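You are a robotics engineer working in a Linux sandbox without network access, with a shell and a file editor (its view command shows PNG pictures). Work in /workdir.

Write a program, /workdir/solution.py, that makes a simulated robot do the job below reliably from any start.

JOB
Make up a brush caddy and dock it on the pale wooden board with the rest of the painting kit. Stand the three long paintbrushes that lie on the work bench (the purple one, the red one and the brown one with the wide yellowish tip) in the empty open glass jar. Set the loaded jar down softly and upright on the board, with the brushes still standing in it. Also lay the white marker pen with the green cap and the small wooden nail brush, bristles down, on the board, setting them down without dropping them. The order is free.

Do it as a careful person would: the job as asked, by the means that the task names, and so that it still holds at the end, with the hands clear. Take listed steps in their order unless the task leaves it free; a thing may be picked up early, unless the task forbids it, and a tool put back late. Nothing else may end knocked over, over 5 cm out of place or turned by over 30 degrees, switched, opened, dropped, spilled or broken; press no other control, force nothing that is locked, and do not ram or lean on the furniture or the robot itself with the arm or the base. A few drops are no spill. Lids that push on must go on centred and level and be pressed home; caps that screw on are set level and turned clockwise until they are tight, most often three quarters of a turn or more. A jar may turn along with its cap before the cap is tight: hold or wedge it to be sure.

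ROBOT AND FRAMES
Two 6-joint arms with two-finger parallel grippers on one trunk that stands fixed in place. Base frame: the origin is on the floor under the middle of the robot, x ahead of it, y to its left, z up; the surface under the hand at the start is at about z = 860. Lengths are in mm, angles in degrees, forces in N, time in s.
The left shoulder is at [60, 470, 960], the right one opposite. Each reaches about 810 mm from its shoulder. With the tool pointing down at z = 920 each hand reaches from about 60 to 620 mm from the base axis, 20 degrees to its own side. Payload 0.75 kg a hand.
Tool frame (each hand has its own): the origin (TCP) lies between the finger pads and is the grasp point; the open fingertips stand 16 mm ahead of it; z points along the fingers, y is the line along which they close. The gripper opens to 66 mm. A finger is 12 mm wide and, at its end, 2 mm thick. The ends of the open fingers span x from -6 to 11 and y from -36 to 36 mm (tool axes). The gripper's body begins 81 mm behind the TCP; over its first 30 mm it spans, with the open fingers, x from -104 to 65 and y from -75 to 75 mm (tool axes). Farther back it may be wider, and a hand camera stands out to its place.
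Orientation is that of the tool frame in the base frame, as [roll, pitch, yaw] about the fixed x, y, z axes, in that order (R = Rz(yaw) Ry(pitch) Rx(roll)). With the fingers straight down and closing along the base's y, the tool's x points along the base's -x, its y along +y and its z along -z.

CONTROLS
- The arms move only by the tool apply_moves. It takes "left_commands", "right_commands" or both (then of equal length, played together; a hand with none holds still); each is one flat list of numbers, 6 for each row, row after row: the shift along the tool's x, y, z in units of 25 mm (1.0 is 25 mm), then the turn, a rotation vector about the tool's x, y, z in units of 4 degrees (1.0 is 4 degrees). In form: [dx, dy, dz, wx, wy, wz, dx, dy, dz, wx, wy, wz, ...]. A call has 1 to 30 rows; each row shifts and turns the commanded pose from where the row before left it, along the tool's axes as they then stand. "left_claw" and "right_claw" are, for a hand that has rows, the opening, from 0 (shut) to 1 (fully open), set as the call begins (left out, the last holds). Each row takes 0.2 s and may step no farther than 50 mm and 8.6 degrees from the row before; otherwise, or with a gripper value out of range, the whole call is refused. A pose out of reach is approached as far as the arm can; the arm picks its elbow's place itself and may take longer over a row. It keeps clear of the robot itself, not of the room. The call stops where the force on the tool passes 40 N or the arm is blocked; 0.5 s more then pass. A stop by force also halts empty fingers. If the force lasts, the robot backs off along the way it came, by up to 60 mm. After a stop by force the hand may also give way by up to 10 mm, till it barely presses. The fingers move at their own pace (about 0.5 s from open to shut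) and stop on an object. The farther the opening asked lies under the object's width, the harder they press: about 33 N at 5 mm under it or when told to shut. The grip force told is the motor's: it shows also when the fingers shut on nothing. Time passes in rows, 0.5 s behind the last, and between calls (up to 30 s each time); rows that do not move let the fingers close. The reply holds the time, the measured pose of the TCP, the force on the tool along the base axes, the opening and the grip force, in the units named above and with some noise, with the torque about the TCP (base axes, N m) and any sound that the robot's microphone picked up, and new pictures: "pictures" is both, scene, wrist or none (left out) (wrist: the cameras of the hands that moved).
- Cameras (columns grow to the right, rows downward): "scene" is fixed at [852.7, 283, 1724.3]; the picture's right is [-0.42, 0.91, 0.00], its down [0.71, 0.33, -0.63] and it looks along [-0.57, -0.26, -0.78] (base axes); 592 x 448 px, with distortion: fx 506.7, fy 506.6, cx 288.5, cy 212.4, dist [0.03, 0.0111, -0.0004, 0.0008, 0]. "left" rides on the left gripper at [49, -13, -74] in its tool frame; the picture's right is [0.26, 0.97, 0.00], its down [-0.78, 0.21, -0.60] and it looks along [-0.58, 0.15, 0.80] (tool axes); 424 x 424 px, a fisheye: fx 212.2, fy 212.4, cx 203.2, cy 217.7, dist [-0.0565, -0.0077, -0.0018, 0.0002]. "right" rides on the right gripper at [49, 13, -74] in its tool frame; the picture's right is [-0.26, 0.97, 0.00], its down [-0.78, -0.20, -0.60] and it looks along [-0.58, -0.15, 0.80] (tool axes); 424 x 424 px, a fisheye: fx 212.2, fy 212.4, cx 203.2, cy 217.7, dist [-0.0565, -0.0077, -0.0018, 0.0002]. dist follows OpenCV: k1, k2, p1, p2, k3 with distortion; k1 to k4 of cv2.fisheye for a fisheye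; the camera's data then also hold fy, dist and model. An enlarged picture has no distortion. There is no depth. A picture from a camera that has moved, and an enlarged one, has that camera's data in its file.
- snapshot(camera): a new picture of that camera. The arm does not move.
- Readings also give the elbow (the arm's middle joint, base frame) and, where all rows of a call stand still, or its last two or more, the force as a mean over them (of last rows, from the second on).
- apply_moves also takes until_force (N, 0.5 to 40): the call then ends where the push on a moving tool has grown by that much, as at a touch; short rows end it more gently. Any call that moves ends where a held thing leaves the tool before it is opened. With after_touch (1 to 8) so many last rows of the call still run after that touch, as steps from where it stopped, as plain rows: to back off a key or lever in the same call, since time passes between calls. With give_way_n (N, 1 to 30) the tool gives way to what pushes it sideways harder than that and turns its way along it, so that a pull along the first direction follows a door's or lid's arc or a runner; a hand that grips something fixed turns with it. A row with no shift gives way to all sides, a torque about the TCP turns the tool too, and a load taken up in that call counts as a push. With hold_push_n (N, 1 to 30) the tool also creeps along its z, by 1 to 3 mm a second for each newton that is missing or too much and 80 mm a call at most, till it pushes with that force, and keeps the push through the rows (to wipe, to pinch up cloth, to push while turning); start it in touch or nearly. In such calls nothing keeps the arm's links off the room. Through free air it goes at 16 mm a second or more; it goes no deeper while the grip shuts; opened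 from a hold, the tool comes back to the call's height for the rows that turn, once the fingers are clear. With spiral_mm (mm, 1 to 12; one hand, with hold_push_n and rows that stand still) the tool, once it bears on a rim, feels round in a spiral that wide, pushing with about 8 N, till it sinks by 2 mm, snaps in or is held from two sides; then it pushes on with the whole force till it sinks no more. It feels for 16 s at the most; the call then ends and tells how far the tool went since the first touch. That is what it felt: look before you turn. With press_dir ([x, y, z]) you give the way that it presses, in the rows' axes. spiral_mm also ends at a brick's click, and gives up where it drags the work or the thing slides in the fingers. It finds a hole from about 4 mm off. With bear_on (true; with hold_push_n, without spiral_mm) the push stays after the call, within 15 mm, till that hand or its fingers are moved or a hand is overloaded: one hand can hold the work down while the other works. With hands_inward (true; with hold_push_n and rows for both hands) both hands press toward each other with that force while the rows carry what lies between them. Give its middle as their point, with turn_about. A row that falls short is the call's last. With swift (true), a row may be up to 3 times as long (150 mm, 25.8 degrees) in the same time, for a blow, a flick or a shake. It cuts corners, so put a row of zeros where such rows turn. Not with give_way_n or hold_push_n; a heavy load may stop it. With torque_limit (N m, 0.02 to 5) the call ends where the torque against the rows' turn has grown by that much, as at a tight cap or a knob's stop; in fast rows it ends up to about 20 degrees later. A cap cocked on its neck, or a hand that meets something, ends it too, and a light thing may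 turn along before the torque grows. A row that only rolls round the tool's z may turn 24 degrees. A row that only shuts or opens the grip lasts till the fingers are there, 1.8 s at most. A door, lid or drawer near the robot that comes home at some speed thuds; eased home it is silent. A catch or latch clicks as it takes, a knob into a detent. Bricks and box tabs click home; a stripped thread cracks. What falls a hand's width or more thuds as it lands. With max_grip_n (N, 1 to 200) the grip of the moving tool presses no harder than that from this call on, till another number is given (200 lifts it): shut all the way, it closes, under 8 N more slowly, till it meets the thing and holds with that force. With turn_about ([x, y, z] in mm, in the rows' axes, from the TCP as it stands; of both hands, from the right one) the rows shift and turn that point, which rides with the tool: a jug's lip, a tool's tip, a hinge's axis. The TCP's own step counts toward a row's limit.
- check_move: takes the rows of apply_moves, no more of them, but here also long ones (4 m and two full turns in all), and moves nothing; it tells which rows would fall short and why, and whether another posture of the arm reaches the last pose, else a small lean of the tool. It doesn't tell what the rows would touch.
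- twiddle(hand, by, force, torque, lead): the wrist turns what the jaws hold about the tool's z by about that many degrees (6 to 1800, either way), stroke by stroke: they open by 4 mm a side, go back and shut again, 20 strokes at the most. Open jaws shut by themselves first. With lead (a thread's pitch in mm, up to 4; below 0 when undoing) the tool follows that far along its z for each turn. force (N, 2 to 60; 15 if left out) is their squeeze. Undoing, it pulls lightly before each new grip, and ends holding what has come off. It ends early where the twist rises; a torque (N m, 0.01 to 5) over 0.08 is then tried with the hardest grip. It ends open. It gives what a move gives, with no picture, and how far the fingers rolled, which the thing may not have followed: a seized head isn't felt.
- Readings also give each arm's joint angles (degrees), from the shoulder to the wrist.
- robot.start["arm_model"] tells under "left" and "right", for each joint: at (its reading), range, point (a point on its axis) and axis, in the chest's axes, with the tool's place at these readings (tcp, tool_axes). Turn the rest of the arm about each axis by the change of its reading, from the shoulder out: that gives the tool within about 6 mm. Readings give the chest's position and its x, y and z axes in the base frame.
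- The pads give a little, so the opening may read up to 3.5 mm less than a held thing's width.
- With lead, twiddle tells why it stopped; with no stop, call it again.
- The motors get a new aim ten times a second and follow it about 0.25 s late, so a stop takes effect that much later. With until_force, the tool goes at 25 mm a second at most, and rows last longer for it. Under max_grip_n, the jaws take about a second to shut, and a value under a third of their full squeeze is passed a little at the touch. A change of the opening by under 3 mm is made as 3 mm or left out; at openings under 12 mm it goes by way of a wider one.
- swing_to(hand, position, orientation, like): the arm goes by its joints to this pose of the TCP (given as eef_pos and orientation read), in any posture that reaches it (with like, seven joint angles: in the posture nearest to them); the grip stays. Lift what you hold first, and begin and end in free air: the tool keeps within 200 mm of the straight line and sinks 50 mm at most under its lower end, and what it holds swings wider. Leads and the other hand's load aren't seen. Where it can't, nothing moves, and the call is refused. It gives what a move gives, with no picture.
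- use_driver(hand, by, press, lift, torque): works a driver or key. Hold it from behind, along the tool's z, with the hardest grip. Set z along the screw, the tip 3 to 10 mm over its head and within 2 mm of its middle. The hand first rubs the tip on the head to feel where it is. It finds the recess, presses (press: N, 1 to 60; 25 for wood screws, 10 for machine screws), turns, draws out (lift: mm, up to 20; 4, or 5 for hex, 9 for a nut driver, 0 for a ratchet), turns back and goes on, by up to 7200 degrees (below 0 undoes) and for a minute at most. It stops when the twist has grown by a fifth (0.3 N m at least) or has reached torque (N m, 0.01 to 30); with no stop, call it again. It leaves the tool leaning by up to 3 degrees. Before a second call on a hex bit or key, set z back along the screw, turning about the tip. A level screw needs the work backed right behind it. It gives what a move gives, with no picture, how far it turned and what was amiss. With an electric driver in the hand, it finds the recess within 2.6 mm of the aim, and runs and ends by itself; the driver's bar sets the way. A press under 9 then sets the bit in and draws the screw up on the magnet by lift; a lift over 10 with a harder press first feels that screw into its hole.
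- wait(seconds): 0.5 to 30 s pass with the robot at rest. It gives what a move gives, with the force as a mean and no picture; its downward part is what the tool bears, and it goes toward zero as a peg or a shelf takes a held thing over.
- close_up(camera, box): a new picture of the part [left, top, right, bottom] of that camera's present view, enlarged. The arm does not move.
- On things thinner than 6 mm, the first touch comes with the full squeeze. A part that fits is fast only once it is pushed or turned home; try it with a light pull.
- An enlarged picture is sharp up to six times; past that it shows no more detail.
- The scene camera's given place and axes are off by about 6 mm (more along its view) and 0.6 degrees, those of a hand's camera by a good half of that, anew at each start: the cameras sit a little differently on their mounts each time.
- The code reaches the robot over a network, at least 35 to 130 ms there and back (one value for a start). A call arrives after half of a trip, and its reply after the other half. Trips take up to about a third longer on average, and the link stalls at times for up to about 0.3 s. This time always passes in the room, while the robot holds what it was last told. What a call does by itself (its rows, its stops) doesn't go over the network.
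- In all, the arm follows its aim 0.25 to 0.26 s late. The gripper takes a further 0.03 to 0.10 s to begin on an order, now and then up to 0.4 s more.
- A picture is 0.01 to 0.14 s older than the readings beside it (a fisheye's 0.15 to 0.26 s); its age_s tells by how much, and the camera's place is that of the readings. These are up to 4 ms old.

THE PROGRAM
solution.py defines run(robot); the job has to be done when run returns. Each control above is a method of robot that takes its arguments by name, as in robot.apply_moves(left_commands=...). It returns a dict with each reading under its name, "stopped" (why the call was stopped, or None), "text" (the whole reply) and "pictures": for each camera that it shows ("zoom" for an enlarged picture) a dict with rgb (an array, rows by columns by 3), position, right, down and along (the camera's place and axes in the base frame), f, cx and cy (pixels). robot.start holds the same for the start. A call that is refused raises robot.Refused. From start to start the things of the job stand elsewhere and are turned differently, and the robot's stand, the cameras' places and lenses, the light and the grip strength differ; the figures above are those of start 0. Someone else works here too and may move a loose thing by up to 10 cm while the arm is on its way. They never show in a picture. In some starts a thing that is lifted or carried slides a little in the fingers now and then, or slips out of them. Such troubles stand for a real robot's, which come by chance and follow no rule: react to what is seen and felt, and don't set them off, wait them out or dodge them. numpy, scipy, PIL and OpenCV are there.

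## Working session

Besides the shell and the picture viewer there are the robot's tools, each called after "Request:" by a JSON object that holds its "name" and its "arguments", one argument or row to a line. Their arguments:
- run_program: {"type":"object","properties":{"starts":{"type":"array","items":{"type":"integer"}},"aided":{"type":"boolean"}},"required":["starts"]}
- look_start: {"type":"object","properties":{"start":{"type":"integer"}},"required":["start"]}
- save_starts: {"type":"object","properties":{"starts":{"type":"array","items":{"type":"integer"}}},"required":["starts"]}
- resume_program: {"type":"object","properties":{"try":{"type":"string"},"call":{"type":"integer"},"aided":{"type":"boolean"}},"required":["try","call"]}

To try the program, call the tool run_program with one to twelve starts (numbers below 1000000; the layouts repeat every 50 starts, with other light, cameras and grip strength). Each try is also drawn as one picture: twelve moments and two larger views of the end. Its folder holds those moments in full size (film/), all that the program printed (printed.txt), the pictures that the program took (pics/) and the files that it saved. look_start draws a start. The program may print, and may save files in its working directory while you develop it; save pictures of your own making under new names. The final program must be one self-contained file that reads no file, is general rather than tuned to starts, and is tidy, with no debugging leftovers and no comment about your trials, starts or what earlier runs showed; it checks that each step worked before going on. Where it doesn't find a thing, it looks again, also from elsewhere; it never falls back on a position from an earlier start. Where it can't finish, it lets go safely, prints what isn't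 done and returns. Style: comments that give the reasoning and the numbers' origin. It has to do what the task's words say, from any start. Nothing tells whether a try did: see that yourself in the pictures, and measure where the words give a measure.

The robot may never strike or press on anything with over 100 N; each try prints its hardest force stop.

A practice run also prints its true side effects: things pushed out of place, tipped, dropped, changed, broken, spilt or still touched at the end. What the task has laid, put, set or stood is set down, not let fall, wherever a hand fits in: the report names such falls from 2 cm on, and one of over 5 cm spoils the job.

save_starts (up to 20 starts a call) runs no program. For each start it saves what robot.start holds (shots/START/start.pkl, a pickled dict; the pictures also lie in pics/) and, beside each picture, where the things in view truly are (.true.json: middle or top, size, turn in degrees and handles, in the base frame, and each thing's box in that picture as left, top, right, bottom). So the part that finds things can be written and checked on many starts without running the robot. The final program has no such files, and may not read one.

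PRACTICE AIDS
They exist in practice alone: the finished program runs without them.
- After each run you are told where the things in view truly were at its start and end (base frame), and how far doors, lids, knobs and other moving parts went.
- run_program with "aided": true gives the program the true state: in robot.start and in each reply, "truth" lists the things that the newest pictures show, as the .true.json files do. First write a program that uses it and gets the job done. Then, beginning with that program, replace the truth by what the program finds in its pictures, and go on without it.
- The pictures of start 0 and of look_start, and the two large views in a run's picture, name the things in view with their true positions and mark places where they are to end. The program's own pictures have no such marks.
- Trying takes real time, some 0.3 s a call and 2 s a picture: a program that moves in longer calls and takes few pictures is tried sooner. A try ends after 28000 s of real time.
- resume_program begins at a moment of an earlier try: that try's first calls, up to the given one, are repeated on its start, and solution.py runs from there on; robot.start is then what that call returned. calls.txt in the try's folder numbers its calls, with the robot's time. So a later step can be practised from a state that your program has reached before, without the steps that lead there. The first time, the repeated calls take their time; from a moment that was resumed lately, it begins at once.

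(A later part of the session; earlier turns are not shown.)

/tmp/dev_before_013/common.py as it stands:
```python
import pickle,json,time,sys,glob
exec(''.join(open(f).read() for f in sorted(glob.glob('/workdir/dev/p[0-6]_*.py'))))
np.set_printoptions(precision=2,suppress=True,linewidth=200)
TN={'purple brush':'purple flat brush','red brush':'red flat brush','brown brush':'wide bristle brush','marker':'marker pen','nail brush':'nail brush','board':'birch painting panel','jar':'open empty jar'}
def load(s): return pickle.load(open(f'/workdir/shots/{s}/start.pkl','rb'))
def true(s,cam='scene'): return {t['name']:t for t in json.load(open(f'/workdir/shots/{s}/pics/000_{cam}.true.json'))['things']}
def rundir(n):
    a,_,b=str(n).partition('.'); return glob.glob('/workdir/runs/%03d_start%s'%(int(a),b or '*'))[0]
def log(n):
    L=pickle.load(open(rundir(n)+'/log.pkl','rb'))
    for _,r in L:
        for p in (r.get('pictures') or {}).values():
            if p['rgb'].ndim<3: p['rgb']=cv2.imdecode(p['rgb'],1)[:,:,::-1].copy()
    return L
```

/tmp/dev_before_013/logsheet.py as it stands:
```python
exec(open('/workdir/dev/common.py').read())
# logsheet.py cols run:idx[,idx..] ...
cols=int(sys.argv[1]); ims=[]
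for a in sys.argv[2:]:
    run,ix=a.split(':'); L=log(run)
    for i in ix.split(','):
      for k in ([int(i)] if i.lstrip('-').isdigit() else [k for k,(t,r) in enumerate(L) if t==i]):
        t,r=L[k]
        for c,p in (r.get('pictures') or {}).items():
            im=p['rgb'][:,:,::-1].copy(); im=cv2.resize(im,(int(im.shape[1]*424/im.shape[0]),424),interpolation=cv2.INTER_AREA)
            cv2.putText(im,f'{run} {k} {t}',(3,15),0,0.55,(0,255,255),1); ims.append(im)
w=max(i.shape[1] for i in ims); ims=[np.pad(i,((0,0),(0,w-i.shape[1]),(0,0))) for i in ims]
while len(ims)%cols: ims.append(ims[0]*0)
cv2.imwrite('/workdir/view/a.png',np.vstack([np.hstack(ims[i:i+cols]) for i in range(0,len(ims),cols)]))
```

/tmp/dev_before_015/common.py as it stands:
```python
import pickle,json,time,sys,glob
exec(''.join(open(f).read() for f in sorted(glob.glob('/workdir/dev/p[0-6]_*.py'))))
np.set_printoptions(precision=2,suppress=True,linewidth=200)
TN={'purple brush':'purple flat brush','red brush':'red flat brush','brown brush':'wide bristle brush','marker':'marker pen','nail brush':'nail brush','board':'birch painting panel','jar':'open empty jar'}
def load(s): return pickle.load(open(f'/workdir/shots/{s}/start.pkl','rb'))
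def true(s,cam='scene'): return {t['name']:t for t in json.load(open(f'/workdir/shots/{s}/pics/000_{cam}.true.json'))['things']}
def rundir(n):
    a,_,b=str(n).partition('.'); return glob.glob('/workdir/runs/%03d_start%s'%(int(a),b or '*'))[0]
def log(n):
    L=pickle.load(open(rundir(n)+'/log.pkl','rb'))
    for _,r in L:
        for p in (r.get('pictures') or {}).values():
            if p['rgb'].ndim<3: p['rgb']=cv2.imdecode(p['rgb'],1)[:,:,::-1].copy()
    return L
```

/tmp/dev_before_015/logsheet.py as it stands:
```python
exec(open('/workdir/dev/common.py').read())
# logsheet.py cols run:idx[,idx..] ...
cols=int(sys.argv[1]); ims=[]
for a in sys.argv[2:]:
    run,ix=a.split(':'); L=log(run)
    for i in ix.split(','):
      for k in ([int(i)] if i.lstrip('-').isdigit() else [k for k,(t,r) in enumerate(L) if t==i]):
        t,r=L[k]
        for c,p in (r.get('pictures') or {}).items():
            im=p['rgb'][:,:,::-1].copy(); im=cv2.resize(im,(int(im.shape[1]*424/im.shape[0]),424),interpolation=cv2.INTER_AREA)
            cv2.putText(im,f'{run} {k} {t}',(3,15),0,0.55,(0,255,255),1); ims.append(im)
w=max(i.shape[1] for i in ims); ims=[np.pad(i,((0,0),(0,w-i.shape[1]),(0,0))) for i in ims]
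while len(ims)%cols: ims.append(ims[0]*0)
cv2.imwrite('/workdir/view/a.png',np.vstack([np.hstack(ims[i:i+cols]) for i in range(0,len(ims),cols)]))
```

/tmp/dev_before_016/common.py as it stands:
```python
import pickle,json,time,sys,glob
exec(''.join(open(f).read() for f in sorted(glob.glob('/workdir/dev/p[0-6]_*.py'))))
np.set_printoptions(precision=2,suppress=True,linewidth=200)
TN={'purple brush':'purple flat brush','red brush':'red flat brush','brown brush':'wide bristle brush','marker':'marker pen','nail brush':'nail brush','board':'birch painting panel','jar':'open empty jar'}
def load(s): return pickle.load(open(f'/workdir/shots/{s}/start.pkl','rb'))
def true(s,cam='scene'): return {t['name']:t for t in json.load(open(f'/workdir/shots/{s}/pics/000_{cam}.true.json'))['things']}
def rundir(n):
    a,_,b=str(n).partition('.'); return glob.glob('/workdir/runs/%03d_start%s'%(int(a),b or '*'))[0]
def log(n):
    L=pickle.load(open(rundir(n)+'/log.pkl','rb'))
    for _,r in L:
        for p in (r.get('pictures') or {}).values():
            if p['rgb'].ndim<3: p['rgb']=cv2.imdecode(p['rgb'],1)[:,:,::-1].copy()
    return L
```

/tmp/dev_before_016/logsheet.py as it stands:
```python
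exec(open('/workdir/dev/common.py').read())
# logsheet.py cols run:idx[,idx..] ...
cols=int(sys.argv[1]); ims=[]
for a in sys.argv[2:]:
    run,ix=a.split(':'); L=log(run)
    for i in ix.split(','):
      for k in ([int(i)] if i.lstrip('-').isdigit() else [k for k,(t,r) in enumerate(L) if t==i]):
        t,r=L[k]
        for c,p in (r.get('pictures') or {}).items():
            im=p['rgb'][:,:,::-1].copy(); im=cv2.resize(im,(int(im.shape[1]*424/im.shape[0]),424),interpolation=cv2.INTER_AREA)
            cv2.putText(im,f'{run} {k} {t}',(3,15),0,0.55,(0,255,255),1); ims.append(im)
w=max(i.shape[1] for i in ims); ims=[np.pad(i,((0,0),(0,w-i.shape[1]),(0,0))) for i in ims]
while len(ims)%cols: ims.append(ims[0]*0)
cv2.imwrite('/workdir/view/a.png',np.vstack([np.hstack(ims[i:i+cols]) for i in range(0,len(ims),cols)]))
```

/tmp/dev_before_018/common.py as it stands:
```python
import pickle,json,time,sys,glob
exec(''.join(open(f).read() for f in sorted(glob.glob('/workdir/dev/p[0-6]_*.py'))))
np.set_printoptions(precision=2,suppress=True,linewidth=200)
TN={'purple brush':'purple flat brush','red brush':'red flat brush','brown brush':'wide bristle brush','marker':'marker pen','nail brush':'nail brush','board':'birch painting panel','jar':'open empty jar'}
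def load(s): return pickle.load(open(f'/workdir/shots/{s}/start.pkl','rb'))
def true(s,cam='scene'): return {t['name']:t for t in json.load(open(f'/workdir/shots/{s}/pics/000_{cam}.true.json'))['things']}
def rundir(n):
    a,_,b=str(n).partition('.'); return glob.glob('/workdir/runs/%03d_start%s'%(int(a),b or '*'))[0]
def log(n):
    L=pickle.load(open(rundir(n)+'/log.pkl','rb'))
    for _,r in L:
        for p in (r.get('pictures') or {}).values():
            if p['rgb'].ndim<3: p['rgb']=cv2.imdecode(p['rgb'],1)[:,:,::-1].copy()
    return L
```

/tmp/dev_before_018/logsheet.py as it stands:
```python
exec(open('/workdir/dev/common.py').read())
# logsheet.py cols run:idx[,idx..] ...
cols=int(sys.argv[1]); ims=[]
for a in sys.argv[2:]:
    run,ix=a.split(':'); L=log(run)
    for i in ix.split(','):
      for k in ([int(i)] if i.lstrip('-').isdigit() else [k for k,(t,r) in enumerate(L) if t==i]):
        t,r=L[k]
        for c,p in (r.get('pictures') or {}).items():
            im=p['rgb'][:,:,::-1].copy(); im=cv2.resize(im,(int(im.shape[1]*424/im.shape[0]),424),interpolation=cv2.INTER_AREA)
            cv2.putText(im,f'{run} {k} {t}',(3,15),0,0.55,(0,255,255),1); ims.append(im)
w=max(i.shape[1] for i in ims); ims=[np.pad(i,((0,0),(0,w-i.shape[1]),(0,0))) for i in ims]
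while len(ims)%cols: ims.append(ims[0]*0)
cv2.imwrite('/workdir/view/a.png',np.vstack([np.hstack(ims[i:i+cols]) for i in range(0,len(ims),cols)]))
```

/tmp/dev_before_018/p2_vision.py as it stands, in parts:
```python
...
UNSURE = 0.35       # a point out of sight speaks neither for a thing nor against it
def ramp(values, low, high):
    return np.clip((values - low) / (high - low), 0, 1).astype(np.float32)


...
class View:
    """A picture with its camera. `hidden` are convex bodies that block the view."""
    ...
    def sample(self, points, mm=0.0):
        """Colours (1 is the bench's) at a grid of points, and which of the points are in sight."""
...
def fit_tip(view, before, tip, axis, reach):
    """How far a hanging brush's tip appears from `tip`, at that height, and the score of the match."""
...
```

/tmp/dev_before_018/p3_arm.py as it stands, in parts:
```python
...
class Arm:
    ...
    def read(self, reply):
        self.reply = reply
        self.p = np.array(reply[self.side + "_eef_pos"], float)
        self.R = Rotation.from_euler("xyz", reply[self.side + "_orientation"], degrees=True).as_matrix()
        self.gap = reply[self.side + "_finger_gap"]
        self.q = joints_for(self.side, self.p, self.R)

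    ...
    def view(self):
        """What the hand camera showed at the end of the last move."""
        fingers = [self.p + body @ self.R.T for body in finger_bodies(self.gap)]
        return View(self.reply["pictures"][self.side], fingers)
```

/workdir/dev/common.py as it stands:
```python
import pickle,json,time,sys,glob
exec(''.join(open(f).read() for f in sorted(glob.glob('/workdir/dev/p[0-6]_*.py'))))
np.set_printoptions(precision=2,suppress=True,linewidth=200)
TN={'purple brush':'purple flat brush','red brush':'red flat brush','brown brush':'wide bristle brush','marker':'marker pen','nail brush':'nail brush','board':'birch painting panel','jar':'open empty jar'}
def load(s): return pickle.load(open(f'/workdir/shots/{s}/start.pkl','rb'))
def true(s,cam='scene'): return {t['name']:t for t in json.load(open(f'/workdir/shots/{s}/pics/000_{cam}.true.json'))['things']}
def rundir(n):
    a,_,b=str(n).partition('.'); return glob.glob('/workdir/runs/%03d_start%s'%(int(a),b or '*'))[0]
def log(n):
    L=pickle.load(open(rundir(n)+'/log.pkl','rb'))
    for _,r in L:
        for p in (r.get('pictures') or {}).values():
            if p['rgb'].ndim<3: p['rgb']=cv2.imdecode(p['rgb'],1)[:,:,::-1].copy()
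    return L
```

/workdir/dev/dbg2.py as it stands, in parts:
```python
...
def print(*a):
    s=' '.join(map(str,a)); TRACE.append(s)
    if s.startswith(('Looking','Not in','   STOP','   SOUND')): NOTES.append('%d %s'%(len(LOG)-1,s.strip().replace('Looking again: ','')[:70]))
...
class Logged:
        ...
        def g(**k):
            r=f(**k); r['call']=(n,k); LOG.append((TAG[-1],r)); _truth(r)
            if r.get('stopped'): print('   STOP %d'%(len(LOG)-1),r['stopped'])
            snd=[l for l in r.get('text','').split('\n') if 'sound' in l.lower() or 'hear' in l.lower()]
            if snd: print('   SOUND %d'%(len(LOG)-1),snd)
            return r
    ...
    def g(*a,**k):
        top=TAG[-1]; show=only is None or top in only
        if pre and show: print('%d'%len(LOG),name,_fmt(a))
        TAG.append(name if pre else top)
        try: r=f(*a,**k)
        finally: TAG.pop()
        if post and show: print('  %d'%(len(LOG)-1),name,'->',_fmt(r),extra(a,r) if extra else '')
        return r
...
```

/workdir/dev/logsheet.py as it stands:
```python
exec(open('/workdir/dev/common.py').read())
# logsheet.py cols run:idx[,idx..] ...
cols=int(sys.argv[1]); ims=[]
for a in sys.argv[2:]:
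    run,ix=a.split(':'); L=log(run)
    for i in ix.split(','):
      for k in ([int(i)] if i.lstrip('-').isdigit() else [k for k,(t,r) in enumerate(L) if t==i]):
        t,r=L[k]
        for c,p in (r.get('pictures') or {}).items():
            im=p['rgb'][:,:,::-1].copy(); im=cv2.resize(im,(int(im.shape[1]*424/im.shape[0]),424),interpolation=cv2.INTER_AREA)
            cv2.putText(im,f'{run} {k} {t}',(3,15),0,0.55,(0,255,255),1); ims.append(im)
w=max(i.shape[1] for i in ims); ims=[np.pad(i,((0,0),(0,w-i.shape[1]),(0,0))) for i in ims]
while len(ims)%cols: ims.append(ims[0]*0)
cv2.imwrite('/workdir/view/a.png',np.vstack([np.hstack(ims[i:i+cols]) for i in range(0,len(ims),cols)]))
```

```bash
cd /workdir && python3 dev/logsheet.py 3 18.33:153,173,175,177,179,183 && cat > /tmp/j1.py <<'EOF'
import glob,re
for f in sorted(glob.glob('/workdir/runs/01[4-8]_start*/trace.txt')):
    L=open(f).read().split('\n')
    for i,l in enumerate(L):
        if ' pick_jar ' in l:
            blk=[x for x in L[i+1:i+14] if '~' not in x]
            ff=[x for x in blk if 'fit_fingers' in x][:1]; fj=[x for x in blk if 'fit_jar' in x][:1]; g=[x for x in blk if 'lift' in x or 'Looking' in x][:1]
            print(f.split('/')[3],l.split('<')[1][:-1],'|',ff and ff[0].split('->')[1],'|',fj and fj[0].split('->')[1],'|',g and g[0][-22:])
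EOF
python3 /tmp/j1.py
```

```text
014_start1 left jar az150 t-45 r0 |  [-5.6 -7.7  0. ] 0.74  | [] |  lift -> None gap 54.8
014_start10 left jar az170 t-55 r0 |  [1.4 3.5 0. ] 0.66  | [] |  lift -> None gap 54.4
014_start11 right jar az170 t-55 r0 |  [5.6 2.1 0. ] 0.91  | [] |  lift -> None gap 63.0
014_start17 left jar az180 t-45 r0 |  [0.7 3.5 0. ] 0.91  | [] |  lift -> None gap 55.3
014_start17 left jar az190 t-45 r0 |  [0.7 4.2 0. ] 0.44  | [] | ot show beside the jar
014_start17 left jar az190 t-45 r0 |  [0.7 4.2 0. ] 0.45  | [] | ot show beside the jar
014_start17 left jar az190 t-45 r0 |  [0.7 4.2 0. ] 0.44  | [] | ot show beside the jar
014_start17 left jar az190 t-45 r0 |  [0.7 4.2 0. ] 0.46  | [] |  lift -> None gap 61.6
014_start17 left jar az190 t-45 r0 |  [2.1 4.9 0. ] 0.41  | [] | ot show beside the jar
014_start2 left jar az170 t-45 r0 |  [ 0.7 -2.1  0. ] 0.74  | [] |  lift -> None gap 54.6
014_start2 left jar az170 t-45 r0 |  [-18.2 -10.5   0. ] 0.18  | [] | ot show beside the jar
014_start2 left jar az170 t-45 r0 |  [-18.2 -10.5   0. ] 0.17  | [] | ot show beside the jar
014_start2 left jar az170 t-45 r0 |  [-18.2 -10.5   0. ] 0.19  | [] | ot show beside the jar
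014_start2 left jar az170 t-45 r0 |  [-18.2 -10.5   0. ] 0.17  | [] | ot show beside the jar
014_start2 left jar az170 t-45 r0 |  [-18.2 -10.5   0. ] 0.19  | [] | ot show beside the jar
014_start6 left jar az190 t-55 r0 |  [8.4 9.8 0. ] 0.71  | [] |  lift -> None gap 63.1
014_start6 left jar az190 t-55 r0 |  [8.4 8.4 0. ] 0.26  | [] | ot show beside the jar
014_start6 left jar az190 t-55 r0 |  [9.8 9.1 0. ] 0.27  | [] | ot show beside the jar
014_start6 left jar az190 t-55 r0 |  [10.5  9.8  0. ] 0.27  | [] | ot show beside the jar
014_start6 left jar az190 t-55 r0 |  [9.8 9.1 0. ] 0.28  | [] | ot show beside the jar
014_start6 left jar az190 t-55 r0 |  [9.1 8.4 0. ] 0.26  | [] | ot show beside the jar
015_start1 right jar az170 t-55 r0 |  [2.1 6.3 0. ] 0.93  |  <jar [539.6 -63.4 850.6] y0 s0.42 err [-0.4 -3.4] 0>  |  lift -> None gap 54.8
015_start13 left jar az170 t-45 r0 |  [1.4 4.9 0. ] 0.73  |  <jar [552.3  61.8 859.9] y0 s0.52 err [0.3 2.8] 0>  |  lift -> None gap 53.8
015_start13 left jar az170 t-45 r0 |  [-0.7  4.9  0. ] 0.76  |  <jar [438.1  -0.5 877.2] y0 s0.36 err [-0.9 -0.5] 0>  |  lift -> None gap 53.8
015_start14 left jar az180 t-45 r0 |  [-0.7  7.7  0. ] 0.88  |  <jar [534.3  91.2 866.6] y0 s0.45 err [ 3.3 -5.8] 0>  |  lift -> None gap 55.2
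015_start14 left jar az180 t-45 r0 |  [ 2.1 10.5  0. ] 0.57  |  <jar [355.9  -1.9 886.8] y0 s0.37 err [ 5.9 -4.9] 0>  |  lift -> None gap 55.0
015_start15 left jar az160 t-55 r0 |  [9.1 5.6 0. ] 0.87  |  <jar [531.4 -53.8 858.8] y0 s0.49 err [-10.6 -11.8] 0>  |  lift -> None gap 63.7
015_start15 left jar az170 t-55 r0 |  [10.5  5.6  0. ] 0.74  |  <jar [409.6  13.1 875.3] y0 s0.48 err [ -9.4 -12.9] 0>  | he jar (opening 64 mm)
015_start15 left jar az170 t-55 r0 |  [10.5  5.6  0. ] 0.74  |  <jar [409.5  12.3 876.1] y0 s0.50 err [ -9.5 -13.7] 0>  |  lift -> None gap 63.0
015_start16 right jar az190 t-45 r0 |  [-4.2  2.8  0. ] 0.81  |  <jar [472.8  17.7 854.7] y0 s0.41 err [-1.2  0.7] 0>  |  lift -> None gap 59.4
015_start16 left jar az190 t-45 r0 |  [21.  -5.6  0. ] 0.04  |  <jar [304.   17.3 863.3] y0 s0.48 err [ 2.  -1.7] 0>  |  lift -> None gap 63.7
015_start17 left jar az180 t-45 r0 |  [-0.7  3.5  0. ] 0.91  |  <jar [565.4 138.9 862.2] y0 s0.46 err [ 0.4 -7.1] 0>  |  lift -> None gap 55.3
015_start17 left jar az190 t-45 r0 |  [0.7 2.8 0. ] 0.32  |  <jar [374.2  55.2 881.3] y0 s0.36 err [ 4.2 -5.8] 0>  |  lift -> None gap 54.4
015_start2 left jar az170 t-45 r0 |  [ 0.  -2.8  0. ] 0.75  |  <jar [426.1 -34.8 857.6] y0 s0.53 err [-3.9 -1.8] 0>  |  lift -> None gap 54.6
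015_start2 left jar az170 t-45 r0 |  [-25.9 -11.9   0. ] 0.22  |  <jar [310.9 -12.7 873.6] y0 s0.48 err [-5.1 -0.7] 0>  |  lift -> None gap 53.8
015_start6 left jar az190 t-55 r0 |  [8.4 9.8 0. ] 0.71  |  <jar [442.5  86.9 864. ] y0 s0.46 err [ -4.5 -21.1] 0>  |  lift -> None gap 54.7
016_start14 left jar az180 t-45 r0 |  [-1.4  7.7  0. ] 0.88  |  <jar [535.6  91.6 867.3] y0 s0.47 err [ 4.6 -5.4] 0>  |  lift -> None gap 55.2
016_start14 left jar az180 t-45 r0 |  [1.4 9.8 0. ] 0.62  |  <jar [360.4   0.  887.2] y0 s0.51 err [ 7.4 -5. ] 0>  |  lift -> None gap 55.0
016_start16 right jar az190 t-45 r0 |  [-4.9  2.8  0. ] 0.82  |  <jar [472.8  17.7 855.5] y0 s0.40 err [-1.2  0.7] 0>  |  lift -> None gap 54.3
016_start18 left jar az180 t-55 r0 |  [0.7 5.6 0. ] 0.69  |  <jar [525.6  10.  865.2] y0 s0.45 err [-0.4 -8. ] 0>  |  lift -> None gap 55.1
016_start19 right jar az170 t-55 r0 |  [ -0.7 -11.2   0. ] 0.80  |  <jar [448.5 -47.2 860.8] y0 s0.46 err [-3.5 11.8] 0>  |  lift -> None gap 54.4
016_start20 right jar az170 t-55 r0 |  [-2.1  5.6  0. ] 0.76  |  <jar [557.7 -68.5 865.5] y0 s0.49 err [ 9.7 -9.5] 0>  |  lift -> None gap 54.5
016_start20 left jar az170 t-55 r0 |  [ 3.5 -1.4  0. ] 0.33  |  <jar [410.7 -44.3 876.1] y0 s0.50 err [-2.3 -5.3] 0>  |  lift -> None gap 54.0
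016_start21 left jar az170 t-45 r0 |  [ 0.7 -2.8  0. ] 0.73  |  <jar [470.3 -22.9 856.9] y0 s0.43 err [3.3 1.1] 0>  |  lift -> None gap 54.3
016_start22 left jar az170 t-45 r0 |  [2.8 8.4 0. ] 0.91  |  <jar [440.2 -41.  865.7] y0 s0.50 err [-1.8 -8. ] 0>  |  lift -> None gap 55.2
016_start23 left jar az170 t-45 r0 |  [ 2.1 12.6  0. ] 0.83  |  <jar [417.  -56.8 865.3] y0 s0.47 err [ -1.  -13.8] 0>  |  lift -> None gap 55.0
017_start24 right jar az170 t-45 r0 |  [8.4 3.5 0. ] 0.89  |  <jar [423.9 -25.9 851.8] y0 s0.42 err [-4.1  6.1] 0>  |  lift -> None gap 63.1
017_start25 left jar az180 t-45 r0 |  [4.2 5.6 0. ] 0.88  |  <jar [569.7 112.8 860.9] y0 s0.42 err [ -4.3 -11.2] 0>  |  lift -> None gap 54.1
017_start25 right jar az170 t-45 r0 |  [-3.5 -7.   0. ] 0.90  |  <jar [442.6 -30.  883.4] y0 s0.40 err [ 7.6 -3. ] 0>  |  lift -> None gap 55.4
017_start26 left jar az190 t-45 r0 |  [0.  4.2 0. ] 0.78  |  <jar [462.8  38.1 862.7] y0 s0.44 err [ 0.8 -9.9] 0>  |  lift -> None gap 54.8
017_start27 left jar az190 t-55 r0 |  [2.8 8.4 0. ] 0.75  |  <jar [537.7  49.7 868. ] y0 s0.42 err [ -9.3 -18.3] 0>  |  lift -> None gap 55.2
017_start28 left jar az180 t-45 r0 |  [-2.8  3.5  0. ] 0.79  |  <jar [479.1  -0.1 854.3] y0 s0.42 err [-5.9 -3.1] 0>  |  lift -> None gap 53.0
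017_start29 right jar az180 t-55 r0 |  [0.  9.8 0. ] 0.91  |  <jar [504.2  -1.7 847.3] y0 s0.41 err [  0.2 -10.7] 0>  |  lift -> None gap 59.0
017_start30 left jar az180 t-45 r0 |  [-7.   2.1  0. ] 0.68  |  <jar [419.3  40.6 867.4] y0 s0.41 err [5.3 4.6] 0>  |  lift -> None gap 55.2
017_start31 right jar az180 t-55 r0 |  [-2.1  5.6  0. ] 0.64  |  <jar [495.9  -9.  849.9] y0 s0.46 err [-8.1 -4. ] 0>  |  lift -> None gap 59.7
018_start15 right jar az180 t-45 r0 |  [-2.1 -2.1  0. ] 0.80  |  <jar [545.9 -40.8 860. ] y0 s0.41 err [3.9 1.2] 0>  |  lift -> None gap 54.0
018_start24 right jar az170 t-45 r0 |  [8.4 4.2 0. ] 0.90  |  <jar [423.4 -26.5 851.6] y0 s0.42 err [-4.6  5.5] 0>  | he jar (opening 65 mm)
018_start24 right jar az170 t-45 r0 |  [8.4 4.2 0. ] 0.90  |  <jar [424.3 -24.7 851.9] y0 s0.44 err [-6.7  6.3] 0>  |  lift -> None gap 62.5
018_start29 right jar az180 t-55 r0 |  [-0.7 10.5  0. ] 0.90  |  <jar [504.7  -3.8 847.9] y0 s0.43 err [  0.7 -12.8] 0>  | he jar (opening 64 mm)
018_start29 right jar az180 t-55 r0 |  [0.  9.8 0. ] 0.91  |  <jar [503.9  -3.9 847.1] y0 s0.39 err [ -0.1 -10.9] 0>  |  lift -> None gap 63.4
018_start30 left jar az190 t-45 r0 |  [-5.6  2.1  0. ] 0.70  |  <jar [418.6  40.4 868. ] y0 s0.30 err [4.6 4.4] 0>  |  lift -> None gap 54.8
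018_start32 right jar az190 t-45 r0 |  [-1.4  6.3  0. ] 0.70  |  <jar [453.9   6.4 855.3] y0 s0.47 err [ 0.9 -6.6] 0>  |  lift -> None gap 55.1
018_start33 left jar az190 t-45 r0 |  [3.5 2.8 0. ] 0.86  |  <jar [484.4  45.8 861.7] y0 s0.44 err [ -5.6 -13.2] 0>  |  lift -> None gap 55.2
018_start33 left jar az190 t-55 r0 |  [11.2  4.2  0. ] 0.17  |  <jar [343.4  36.3 876.8] y0 s0.44 err [ -4.6 -15.7] 0>  |  lift -> None gap 54.6
018_start34 left jar az200 t-55 r0 |  [  2.8 -13.3   0. ] 0.85  |  <jar [450.6 101.4 863.1] y0 s0.47 err [ 3.6 10.4] 0>  |  lift -> None gap 55.4
018_start35 left jar az190 t-45 r0 |  [2.1 3.5 0. ] 0.78  |  <jar [470.2  40.8 851.4] y0 s0.48 err [-7.8 -7.2] 0>  |  lift -> None gap 62.9
```

View /workdir/view/a.png

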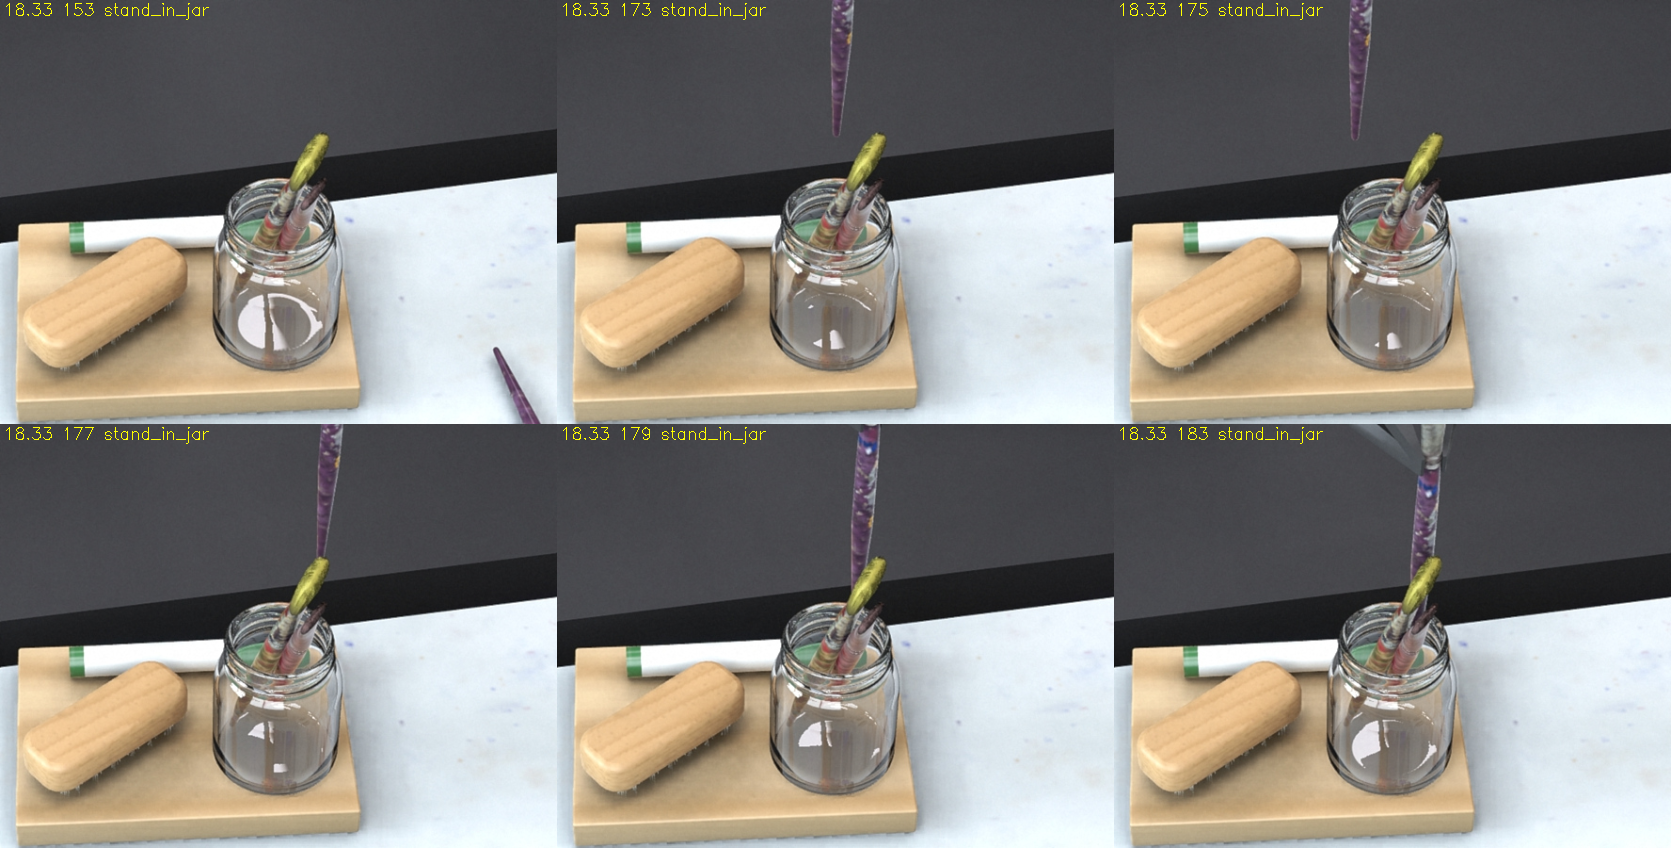

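```bash
cd /workdir && cat > /tmp/j2.py <<'EOF'
import glob,re
for f in sorted(glob.glob('/workdir/runs/01[6-8]_start*/trace.txt')):
    L=open(f).read().split('\n'); out=[]; cur=None
    for l in L:
        if ' stand_in_jar ' in l: cur=[l.split('<')[1].split()[1][:1]]; out.append(cur)
        if 'fit_tip' in l:
            v=re.findall(r'-?\d+\.\d*',l.split('->')[1]); cur.append('(%.0f,%.0f)%s'%(float(v[0]),float(v[1]),v[3][1:] if v[3][0]=='0' else '1'))
        if 'aim_at_jar' in l and 'rim' in l:
            v=re.findall(r'-?\d+\.\d*',l.split('rim')[1]); cur.append('T%.0f,%.0f,%.0f'%tuple(map(float,v)))
    print(f.split('/')[3][1:].replace('_start','.'),' | '.join(' '.join(c) for c in out))
EOF
python3 /tmp/j2.py; cat /tmp/y1.py | head -40
```

```text
16.14 p (-5,0)1 (2,1).99 T-3,-0,15 | r (-13,0)1 (1,0).99 T-1,8,14 | b (3,-12).89 (-1,-1).95 T-3,-9,11
16.16 r (12,-1)1 (0,-1).98 T-6,0,10 | b (-9,10)1 (1,-2).99 T1,-11,15 | p (15,-1)1 (-1,1).97 T-6,6,11
16.18 p (-11,-6)1 (1,-1).97 T-2,2,15 | r (-6,-11)1 (1,0).99 T2,13,15 | b (3,-7)1 (1,-1).98 T-0,-8,11
16.19 b (-3,-6)1 (1,2).83 T-3,-1,13 | p (-3,-2)1 (0,-1).98 T-0,4,8 | r (-1,-6)1 (-1,-1).99 T1,10,11
16.20 b (-18,9).96 (-1,-1).94 T4,0,22 | p (4,-6).97 (-3,-1).96 T4,8,17 | r (12,-8).76 (-2,0).77 T-2,8,12
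16.21 b (5,7).99 (-1,0).94 T-0,-1,14 | p (-4,-5).95 (-3,-1).87 T-0,7,13 | r (-2,-8)1 (-1,1).96 T-2,11,16
16.22 b (-6,-1)1 (0,0).99 T-3,-1,10 | p (4,6)1 (1,1).98 T-2,7,13 | r (-1,8)1 (1,1).99 T0,8,12
16.23 b (-6,-10)1 (-2,0).97 T-7,2,11 | p (1,17).99 (-4,1).97 T-8,10,11 | r (6,17)1 (-25,0).94 (3,-1).75 T17,8,10
17.24 b (14,3)1 (0,-1).99 T-4,0,15 | r (-7,-8)1 (0,1).99 T-0,13,18 | p (-13,-6)1 (1,0).98 T-0,12,20
17.25 r (2,8).98 (1,1).98 T-4,4,11 | p (4,6).90 (-1,3).68 T-4,16,11 | b (-18,2)1 (1,1).99 T-1,-7,17
17.26 r (-4,-1)1 (0,2).98 T-6,0,11 | p (-6,-1)1 (-1,2).98 T-7,8,13 | b (-11,-20).80 (6,15).98 (1,2).88 T-2,-9,13
17.27 r (5,6)1 (1,-1).99 T-4,-1,8 | p (4,7)1 (0,0).97 T-4,5,6 | b (10,-29)1 (2,3).98 T4,-8,11
17.28 p (-3,1)1 (1,-1).92 T-5,1,12 | r (-4,0)1 (0,0).99 T-0,11,13 | b (7,-4)1 (0,0).98 T-3,-10,10
17.29 p (-23,0)1 (1,-1).79 T1,-8,22 | b (-3,8)1 (-1,-1).99 T-4,-10,12 | r (-15,-4)1 (0,4).98 T1,2,20
17.30 r (-17,13)1 (1,1).97 T3,-1,16 | b (18,-3)1 (-20,27).82 (-32,32).78 (-26,24).67 | p (-15,14)1 (1,0).98 T4,5,17 | b (17,-4)1 (-18,26).83 (-29,29).78 (18,-5)1 (-11,18).84 (-22,22).81 (-22,22).76 | b (18,-4)1 (-27,34).82 (-34,34).71 (18,-4)1 (-18,27).82 (-34,33).76 (18,-4)1 (-16,23).82 (-25,26).79 (-19,20).69 | b (22,-4)1 (-30,35).81 (-27,26).69 (20,-4)1 (-22,29).83 (-34,34).75 (18,-3)1 (-17,24).84 (-30,29).78 | b (18,-3)1 (-16,23).85 (-25,25).80 (18,-4)1 (-16,23).81 (-24,24).81 (16,-4)1 (-13,20).83 (-22,23).80 (-20,20).72 | b (19,-4)1 (-26,33).83 (-33,34).73 (18,-3)1 (-25,33).82 (-31,29).69 (18,-4)1 (-23,31).83 (-34,35).74
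17.31 b (3,-1).91 (-2,-1).94 T-6,-2,12 | p (16,-1).99 (0,-2).97 T-5,6,12 | r (15,-1).99 (-1,-1).93 T-4,6,12
18.15 b (-1,4)1 (-1,3).88 T-3,-0,13 | r (9,15).95 (2,-1).98 T-1,10,10 | p (13,10)1 (-1,1).98 T-4,15,10
18.24 b (16,4)1 (0,1).99 T-3,3,14 | r (-6,-8)1 (0,1).99 T-0,12,16 | p (-12,-6)1 (1,1).98 T-2,13,22
18.29 p (-22,0)1 (4,-4).56 T2,-7,21 | b (-2,10)1 (-1,-1).99 T-4,-8,15 | r (-19,0).99 (1,-1).98 T2,-1,20
18.30 r (-16,17)1 (0,1).97 T3,-8,17 | b (18,-3)1 (4,1).98 T-5,-1,8 | p (-15,18)1 (2,-3).98 T2,1,16
18.32 p (-3,-10)1 (-1,0).92 T-3,2,14 | r (6,-12).95 (1,3).96 T-1,11,16 | b (-2,4).88 (-5,3).88 (0,6).93 (1,1).87 T-2,-7,16
18.33 r (8,6)1 (0,1).97 T-8,1,9 | b (-6,-1)1 (-2,1).94 T-1,-10,16 | p (9,6).61 (10,7).59 (6,6).75 (-20,5).72 (-10,1).72 (-21,6).62 | p (10,6).60 (10,6).58 (6,6).73 (-30,9).73 (-22,6).64 (31,-30).72 | p (13,6).59 (13,6).61 (13,5).60 (0,-1).71 T-8,8,9
18.34 p (-3,-13)1 (-1,3).97 T-2,-3,18 | r (1,-13)1 (-1,1).97 T-4,6,17 | b (4,17)1 (-1,1).97 T5,-13,21
18.35 b (1,-2).99 (-2,-1).98 T-3,-2,13 | p (3,-5)1 (-2,1).98 T-4,11,14 | r (8,-1)1 (-2,1).98 T-8,10,11
exec(open('/tmp/x7.py').read().split("if __name__")[0])
T1=[];T2=[]
def pose(L,i,side):
    r=[L[k][1] for k in range(i+1) if side+'_eef_pos' in L[k][1]][-1]
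    return np.array(r[side+'_eef_pos']),Rotation.from_euler('xyz',r[side+'_orientation'],degrees=True).as_matrix(),r[side+'_finger_gap']
def small(c): return dict(c,rgb=np.asarray(c['rgb'],np.uint8))
for d in sorted(sum((glob.glob('/workdir/runs/%s_start*'%a) for a in sys.argv[1:]),[])):
    run='%d.%s'%(int(d[14:17]),d.split('start')[1]); txt=open(d+'/trace.txt').read(); L=log(run); aim=aim_of(L,txt)
    bias=np.append(np.array(re.search(r'inspect -> <board .*?err \[(.*?)\]',txt).group(1).split(),float),0)
    n=0
    for line in txt.split('\n'):
        m=re.match(r'\d+ (?:stand_in_jar|bring_to_board) +<(\w+) ([a-z ]+) az(\S+) t(\S+) r(\S+)>',line)
        if m: g=Grasp(m.group(1),m.group(2),*map(int,m.groups()[2:]))
        m=re.match(r' +(\d+) standing -> \S+ (\S+)',line)
        if m: az=int(m.group(2)); b=int(m.group(1))+1
        m=re.match(r' +(\d+) gauge -> (\S+)',line)
        if m: err=UP*float(m.group(2)); k=0
        m=re.match(r' +(\d+) fit_tip -> \[(.*?)\] (\S+)',line)
        if m:
            i=int(m.group(1)); p,R,_=pose(L,i,g.side); p0,R0=g.upright(np.zeros(3),az,5); believed=p+R@R0.T@(-p0)+err
            shift=np.array(m.group(2).split(),float); n+=1
            if n<14: T1.append((run,i,k,g.name,small(aimed(L[i][1]['pictures']['zoom'],aim).camera),small(aimed(L[b][1]['pictures']['zoom'],aim).camera),believed,turn(heading(az+90),5)@UP,shift,float(m.group(3))))
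            if float(m.group(3))>0.6 or k: err=err+shift; k+=1
        m=re.match(r' +(\d+) fit_load -> <[a-z ]+ \[(.*?)\] y(\S+)',line)
        if m: fit=np.array(m.group(2).split(),float); i=int(m.group(1)); yaw=float(m.group(3))
        m=re.match(r' +(\d+) (load_error|load_offset) -> \[(.*?)\]',line)
        if m and g.name!='jar':
            believed=fit+np.array(m.group(3).split(),float)*(1 if m.group(2)=='load_offset' else -1)
            k0=max(k for k in range(i) if L[k][0]=='survey' and 'scene' in L[k][1].get('pictures',{}))
            t=truth_at(L,i)[TN[g.name]]
            T2.append((run,i,g.name,small(aimed(L[i][1]['pictures']['zoom'],aim).camera),small(aimed(L[k0][1]['pictures']['scene'],aim).camera),believed,yaw,pose(L,i,g.side),np.array(t['centre'])+bias,fit))
pickle.dump(T1,open('/tmp/tips.pkl','wb')); pickle.dump(T2,open('/tmp/loads.pkl','wb')); print(len(T1),len(T2))
```

```bash
cd /workdir && sed -i 's/b=int(m.group(1))+1$/b=int(m.group(1))+(int(d[14:17])<18)/' /tmp/y1.py && python3 /tmp/y1.py 016 017 018 && cat > /tmp/y9.py <<'EOF'
exec(open('/workdir/dev/common.py').read())
T=pickle.load(open('/tmp/tips.pkl','rb'))
old=change_map
def mk(c):
  def cm(view, before, points):
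    (now, seen), (then, seen_then) = view.sample(points), before.sample(points)
    change = cv2.GaussianBlur(np.log((now + 0.05) / (then + 0.05)), (0, 0), 1)
    likeness = np.maximum(ramp(np.abs(change).max(-1), 0.18, 0.4), ramp(np.ptp(change, axis=-1), 0.1, 0.25))
    blind=(then[...,1]<0.45)&(np.ptp(then,axis=-1)>c)
    likeness = np.where(blind, np.maximum(likeness, UNSURE), likeness)
    return np.where(seen & seen_then, likeness, UNSURE).astype(np.float32)
  return cm
for run,i,k,name,v,b,bel,ax,sh,sc in T:
    v,b=View(v),View(b); out=[]
    for f in (old,mk(0.08),mk(9)):
        change_map=f; s,c=fit_tip(v,b,bel,ax,35); out.append((s,c))
    change_map=mk(0.08); s4,c4=fit_tip(v,b,bel,ax,4)
    if min(o[1] for o in out)<0.9 or np.linalg.norm(out[0][0]-out[1][0])>2 or k and c4<0.85:
        print(run,i,k,name[:3],' | '.join('%s %.2f'%(s[:2].round(),c) for s,c in out),'| near %.2f'%c4 if k else '')
EOF
python3 /tmp/y9.py
```

```text
Traceback (most recent call last):
  File "/tmp/y1.py", line 31, in <module>
    T2.append((run,i,g.name,small(aimed(L[i][1]['pictures']['zoom'],aim).camera),small(aimed(L[k0][1]['pictures']['scene'],aim).camera),believed,yaw,pose(L,i,g.side),np.array(t['centre'])+bias,fit))
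                                        ~~~~~~~~~~~~~~~~~~~^^^^^^^^
KeyError: 'zoom'
python3.13: can't open file '/tmp/y9.py': [Errno 2] No such file or directory
```

```bash
cd /workdir && sed -i "s/if m and g.name!='jar':/if 0:/" /tmp/y1.py && python3 /tmp/y1.py 016 017 018; cat > /tmp/y9.py <<'EOF'
exec(open('/workdir/dev/common.py').read())
T=pickle.load(open('/tmp/tips.pkl','rb'))
old=change_map
def mk(c):
  def cm(view, before, points):
    (now, seen), (then, seen_then) = view.sample(points), before.sample(points)
    change = cv2.GaussianBlur(np.log((now + 0.05) / (then + 0.05)), (0, 0), 1)
    likeness = np.maximum(ramp(np.abs(change).max(-1), 0.18, 0.4), ramp(np.ptp(change, axis=-1), 0.1, 0.25))
    blind=(then[...,1]<0.45)&(np.ptp(then,axis=-1)>c)
    likeness = np.where(blind, np.maximum(likeness, UNSURE), likeness)
    return np.where(seen & seen_then, likeness, UNSURE).astype(np.float32)
  return cm
for run,i,k,name,v,b,bel,ax,sh,sc in T:
    if run=='17.30': continue
    v,b=View(v),View(b); out=[]
    for f in (old,mk(0.08),mk(9)):
        change_map=f; s,c=fit_tip(v,b,bel,ax,35); out.append((s,c))
    change_map=mk(9); s4,c4=fit_tip(v,b,bel,ax,4)
    if min(o[1] for o in out)<0.9 or np.linalg.norm(out[0][0]-out[1][0])>2 or k and c4<0.85:
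        print(run,i,k,name[:3],' | '.join('%s %.2f'%(s[:2].round(),c) for s,c in out),'| near %.2f'%c4 if k else '')
EOF
python3 /tmp/y9.py
```

```text
162 0
16.14 155 0 bro [  4. -12.] 0.89 | [  1. -14.] 0.96 | [  1. -13.] 0.97 
16.20 179 0 red [12. -8.] 0.76 | [ 8. -8.] 1.00 | [ 8. -8.] 1.00 
16.20 183 1 red [-2.  0.] 0.77 | [-5.  0.] 0.97 | [-4. -1.] 1.00 | near 1.00
16.23 80 0 bro [ -6. -10.] 1.00 | [ -8. -11.] 1.00 | [ -8. -11.] 1.00 
16.23 144 1 red [-25.   0.] 0.94 | [-22.  -2.] 0.98 | [-23.  -2.] 1.00 | near 0.53
16.23 148 2 red [ 3. -1.] 0.75 | [ 3. -1.] 0.77 | [ 3. -1.] 0.77 | near 0.77
17.25 112 0 pur [4. 6.] 0.92 | [4. 9.] 1.00 | [4. 9.] 1.00 
17.25 115 1 pur [-1.  5.] 0.97 | [0. 1.] 0.98 | [0. 1.] 0.98 | near 0.98
17.26 147 0 bro [-12. -22.] 0.79 | [-12. -22.] 0.79 | [-12. -22.] 0.89 
17.29 88 1 pur [1. 1.] 0.84 | [ 1. -1.] 0.88 | [ 1. -1.] 0.88 | near 0.88
18.15 85 1 bro [-1.  3.] 0.88 | [-1.  2.] 0.91 | [-1.  2.] 0.91 | near 0.91
18.29 89 1 pur [ 2. -1.] 0.82 | [ 2. -1.] 0.86 | [ 2. -1.] 0.86 | near 0.86
18.30 83 1 red [0. 1.] 0.97 | [ 1. -1.] 1.00 | [ 1. -1.] 1.00 | near 1.00
18.32 146 0 bro [-2.  4.] 0.88 | [-2.  4.] 0.89 | [-1.  4.] 1.00 
18.32 150 1 bro [-3. -1.] 0.88 | [-3. -1.] 0.88 | [-1.  1.] 0.99 | near 0.99
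18.32 157 3 bro [ 7. -6.] 0.87 | [ 7. -6.] 0.91 | [ 7. -6.] 0.95 | near 0.60
18.33 173 0 pur [9. 6.] 0.60 | [9. 6.] 0.94 | [9. 6.] 0.94 
18.33 175 1 pur [0. 1.] 0.58 | [1. 1.] 0.93 | [1. 1.] 0.93 | near 0.93
18.33 177 2 pur [-11.  -8.] 0.73 | [-13.  -7.] 0.90 | [-11.  -7.] 0.94 | near 0.36
18.33 179 3 pur [-35. -10.] 0.70 | [-35. -10.] 0.83 | [-35. -10.] 0.85 | near 0.03
18.33 181 4 pur [-29. -12.] 0.71 | [-29. -12.] 0.83 | [-29. -12.] 0.86 | near 0.08
18.33 183 5 pur [-26. -15.] 0.61 | [-26. -15.] 0.71 | [-26. -15.] 0.74 | near 0.15
18.33 219 0 pur [10.  6.] 0.60 | [10.  6.] 0.95 | [10.  6.] 0.95 
18.33 221 0 pur [10.  6.] 0.57 | [10.  6.] 0.92 | [10.  6.] 0.92 
18.33 223 0 pur [6. 6.] 0.72 | [6. 6.] 0.89 | [6. 6.] 0.94 
```

```bash
cd /workdir && cat > /tmp/j3.py <<'EOF'
exec(open('/workdir/dev/common.py').read())
def show(run,a,b,side,thing):
    L=log(run)
    for i in range(a,b):
        r=L[i][1]
        if side+'_eef_pos' not in r: continue
        k=r['call'][1]; t=[t for t in r.get('truth') or [] if t['name']==TN[thing]]
        print(run,i,len(k.get(side+'_commands',[]))//6,k.get(side+'_claw'),k.get('hold_push_n'),r[side+'_eef_pos'],r[side+'_orientation'],'F',r[side+'_force'],'gap',r[side+'_finger_gap'],r[side+'_grasp_force'],t and (t[0]['centre'],t[0]['yaw']),r['stopped'] and 'STOP')
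show('18.30',20,42,'left','marker'); show('18.32',20,27,'left','marker')
EOF
python3 /tmp/j3.py; grep -n "marker" runs/018_start30/trace.txt | grep "pick\|lift\|Looking" ; grep -h "lift -> " runs/01[678]_*/trace.txt | awk '{print int($NF)}' | sort -n | uniq -c | tr '\n' ';'
```

```text
18.30 20 4 None None [207.1, 267.5, 899.8] [180.0, 0.1, 97.0] F [-5.1, 10.4, -0.6] gap 42.0 0.1 ([202.0, 275.0, 869.0], 95.0) None
18.30 21 2 None None [208.2, 268.0, 902.8] [179.3, 1.4, 96.5] F [7.1, -12.1, -0.6] gap 42.0 0.0 ([202.0, 275.0, 869.0], 95.0) None
18.30 22 2 None None [207.1, 270.5, 900.0] [179.5, 0.2, 96.9] F [0.8, -1.0, 4.3] gap 42.0 0.1 ([202.0, 275.0, 869.0], 95.0) None
18.30 23 2 None None [205.4, 269.3, 886.4] [179.8, 0.3, 97.0] F [2.3, -1.0, 7.4] gap 42.0 0.1 ([202.0, 275.0, 869.0], 95.0) None
18.30 24 9 None 3 [204.8, 269.5, 878.7] [179.8, 0.3, 96.9] F [0.8, -1.1, 7.7] gap 42.0 0.0 ([202.0, 275.0, 869.0], 95.0) None
18.30 25 9 None 3 [204.6, 269.6, 875.3] [179.8, 0.3, 96.9] F [-1.0, 0.6, 3.2] gap 42.0 0.0 ([202.0, 275.0, 869.0], 95.0) None
18.30 26 9 None 3 [204.6, 269.6, 875.3] [179.8, 0.3, 96.9] F [0.9, 0.9, 11.7] gap 42.0 0.1 ([202.0, 275.0, 869.0], 95.0) None
18.30 27 4 0.0 None [203.6, 269.2, 875.4] [179.8, 0.1, 95.4] F [-4.8, 2.8, 9.5] gap 24.4 32.6 ([202.0, 275.0, 869.0], 95.0) None
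18.30 28 4 0.6363636363636364 None [200.0, 268.7, 875.7] [-179.3, 0.1, 97.1] F [-7.5, -0.5, 19.2] gap 40.8 0.1 ([202.0, 275.0, 869.0], 95.0) None
18.30 29 6 None None [204.8, 269.3, 927.5] [179.6, 0.6, 96.8] F [-0.8, -0.1, -10.0] gap 42.4 0.0 ([202.0, 275.0, 869.0], 95.0) None
18.30 30 13 None None [241.0, 449.3, 1097.8] [-179.6, -0.6, -179.9] F [-7.1, -1.4, -11.0] gap 42.4 0.0 ([202.0, 275.0, 869.0], 95.0) None
18.30 32 15 0.6363636363636364 None [190.0, 293.2, 934.8] [179.4, -0.5, 93.8] F [1.1, 0.3, 7.3] gap 42.4 0.0 ([202.0, 275.0, 869.0], 95.0) None
18.30 33 5 None None [208.8, 271.2, 898.6] [179.9, 0.0, 98.0] F [-6.7, 8.8, 0.8] gap 42.4 0.0 ([202.0, 275.0, 869.0], 95.0) None
18.30 34 2 None None [208.8, 268.9, 886.7] [179.9, 0.0, 98.5] F [3.3, -0.7, 7.4] gap 42.4 0.0 ([202.0, 275.0, 869.0], 95.0) None
18.30 35 9 None 3 [208.6, 268.5, 878.3] [179.9, 0.0, 98.5] F [1.3, -2.1, 7.8] gap 42.4 0.1 ([202.0, 275.0, 869.0], 95.0) None
18.30 36 9 None 3 [208.4, 269.3, 875.6] [179.8, -0.1, 98.5] F [-0.6, 0.8, 2.1] gap 42.4 0.0 ([202.0, 275.0, 869.0], 95.0) None
18.30 37 9 None 3 [208.5, 269.3, 875.6] [179.8, -0.1, 98.5] F [0.4, 0.4, 11.1] gap 42.4 0.1 ([202.0, 275.0, 869.0], 95.0) None
18.30 38 4 0.0 None [206.6, 268.7, 875.5] [179.7, -0.2, 97.4] F [-2.9, -0.6, 13.1] gap 30.4 32.8 ([202.0, 275.0, 869.0], 95.0) None
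18.30 39 4 0.6363636363636364 None [204.5, 268.5, 875.6] [-179.6, 0.0, 98.5] F [-5.9, -1.7, 16.2] gap 41.2 0.1 ([202.0, 275.0, 869.0], 95.0) None
18.30 40 5 None None [208.6, 269.0, 928.2] [179.7, 0.3, 98.5] F [-0.9, -0.4, -10.5] gap 42.4 0.2 ([202.0, 275.0, 869.0], 95.0) None
18.30 41 13 None None [241.0, 449.3, 1096.2] [-179.4, -0.5, 179.9] F [-7.7, 0.1, -10.3] gap 42.4 0.1 ([202.0, 275.0, 869.0], 95.0) None
18.32 20 4 None None [293.8, 263.4, 897.5] [-180.0, 0.4, -86.8] F [2.5, -1.8, 6.6] gap 42.2 0.1 ([292.0, 263.0, 869.0], -87.0) None
18.32 21 2 None None [294.7, 268.8, 887.4] [179.7, -0.1, -87.2] F [0.7, -2.1, 6.3] gap 42.2 0.0 ([292.0, 263.0, 869.0], -87.0) None
18.32 22 9 None 3 [294.9, 269.4, 878.7] [179.7, -0.1, -87.2] F [0.4, -2.1, 6.7] gap 42.2 0.1 ([292.0, 263.0, 869.0], -87.0) None
18.32 23 9 None 3 [294.8, 269.4, 878.0] [179.7, -0.2, -87.2] F [1.8, -1.2, 12.1] gap 41.8 0.1 ([292.0, 263.0, 869.0], -87.0) None
18.32 24 4 0.0 None [288.8, 268.7, 877.6] [178.6, -0.1, -88.2] F [0.4, -0.5, 3.0] gap 15.5 23.7 ([289.0, 263.0, 870.0], -88.0) STOP
18.32 25 4 None None [291.5, 266.1, 915.1] [179.4, -0.7, -87.8] F [-0.1, -0.4, -9.4] gap 16.6 1.2 ([292.0, 260.0, 906.0], -88.0) None
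18.32 26 2 None None [287.4, 269.4, 905.1] [178.4, 0.1, -88.0] F [1.0, -1.0, 6.8] gap 16.6 0.4 ([288.0, 264.0, 897.0], -88.0) None
13:19 pick   <left marker az0 t0 r0>
17:Looking again: the fingers did not get the marker (opening 24 mm)
20:32 pick   <left marker az0 t0 r0>
24:Looking again: the fingers did not get the marker (opening 30 mm)
128:149 pick   <left marker az0 t0 r0>
132:Looking again: the fingers did not get the marker (opening 25 mm)
145:161 pick   <left marker az0 t0 r0>
      2 7;     62 8;     14 9;      1 10;     23 15;      1 16;      1 34;     24 35;      1 53;     10 54;     11 55;      2 59;      2 62;      2 63;
```

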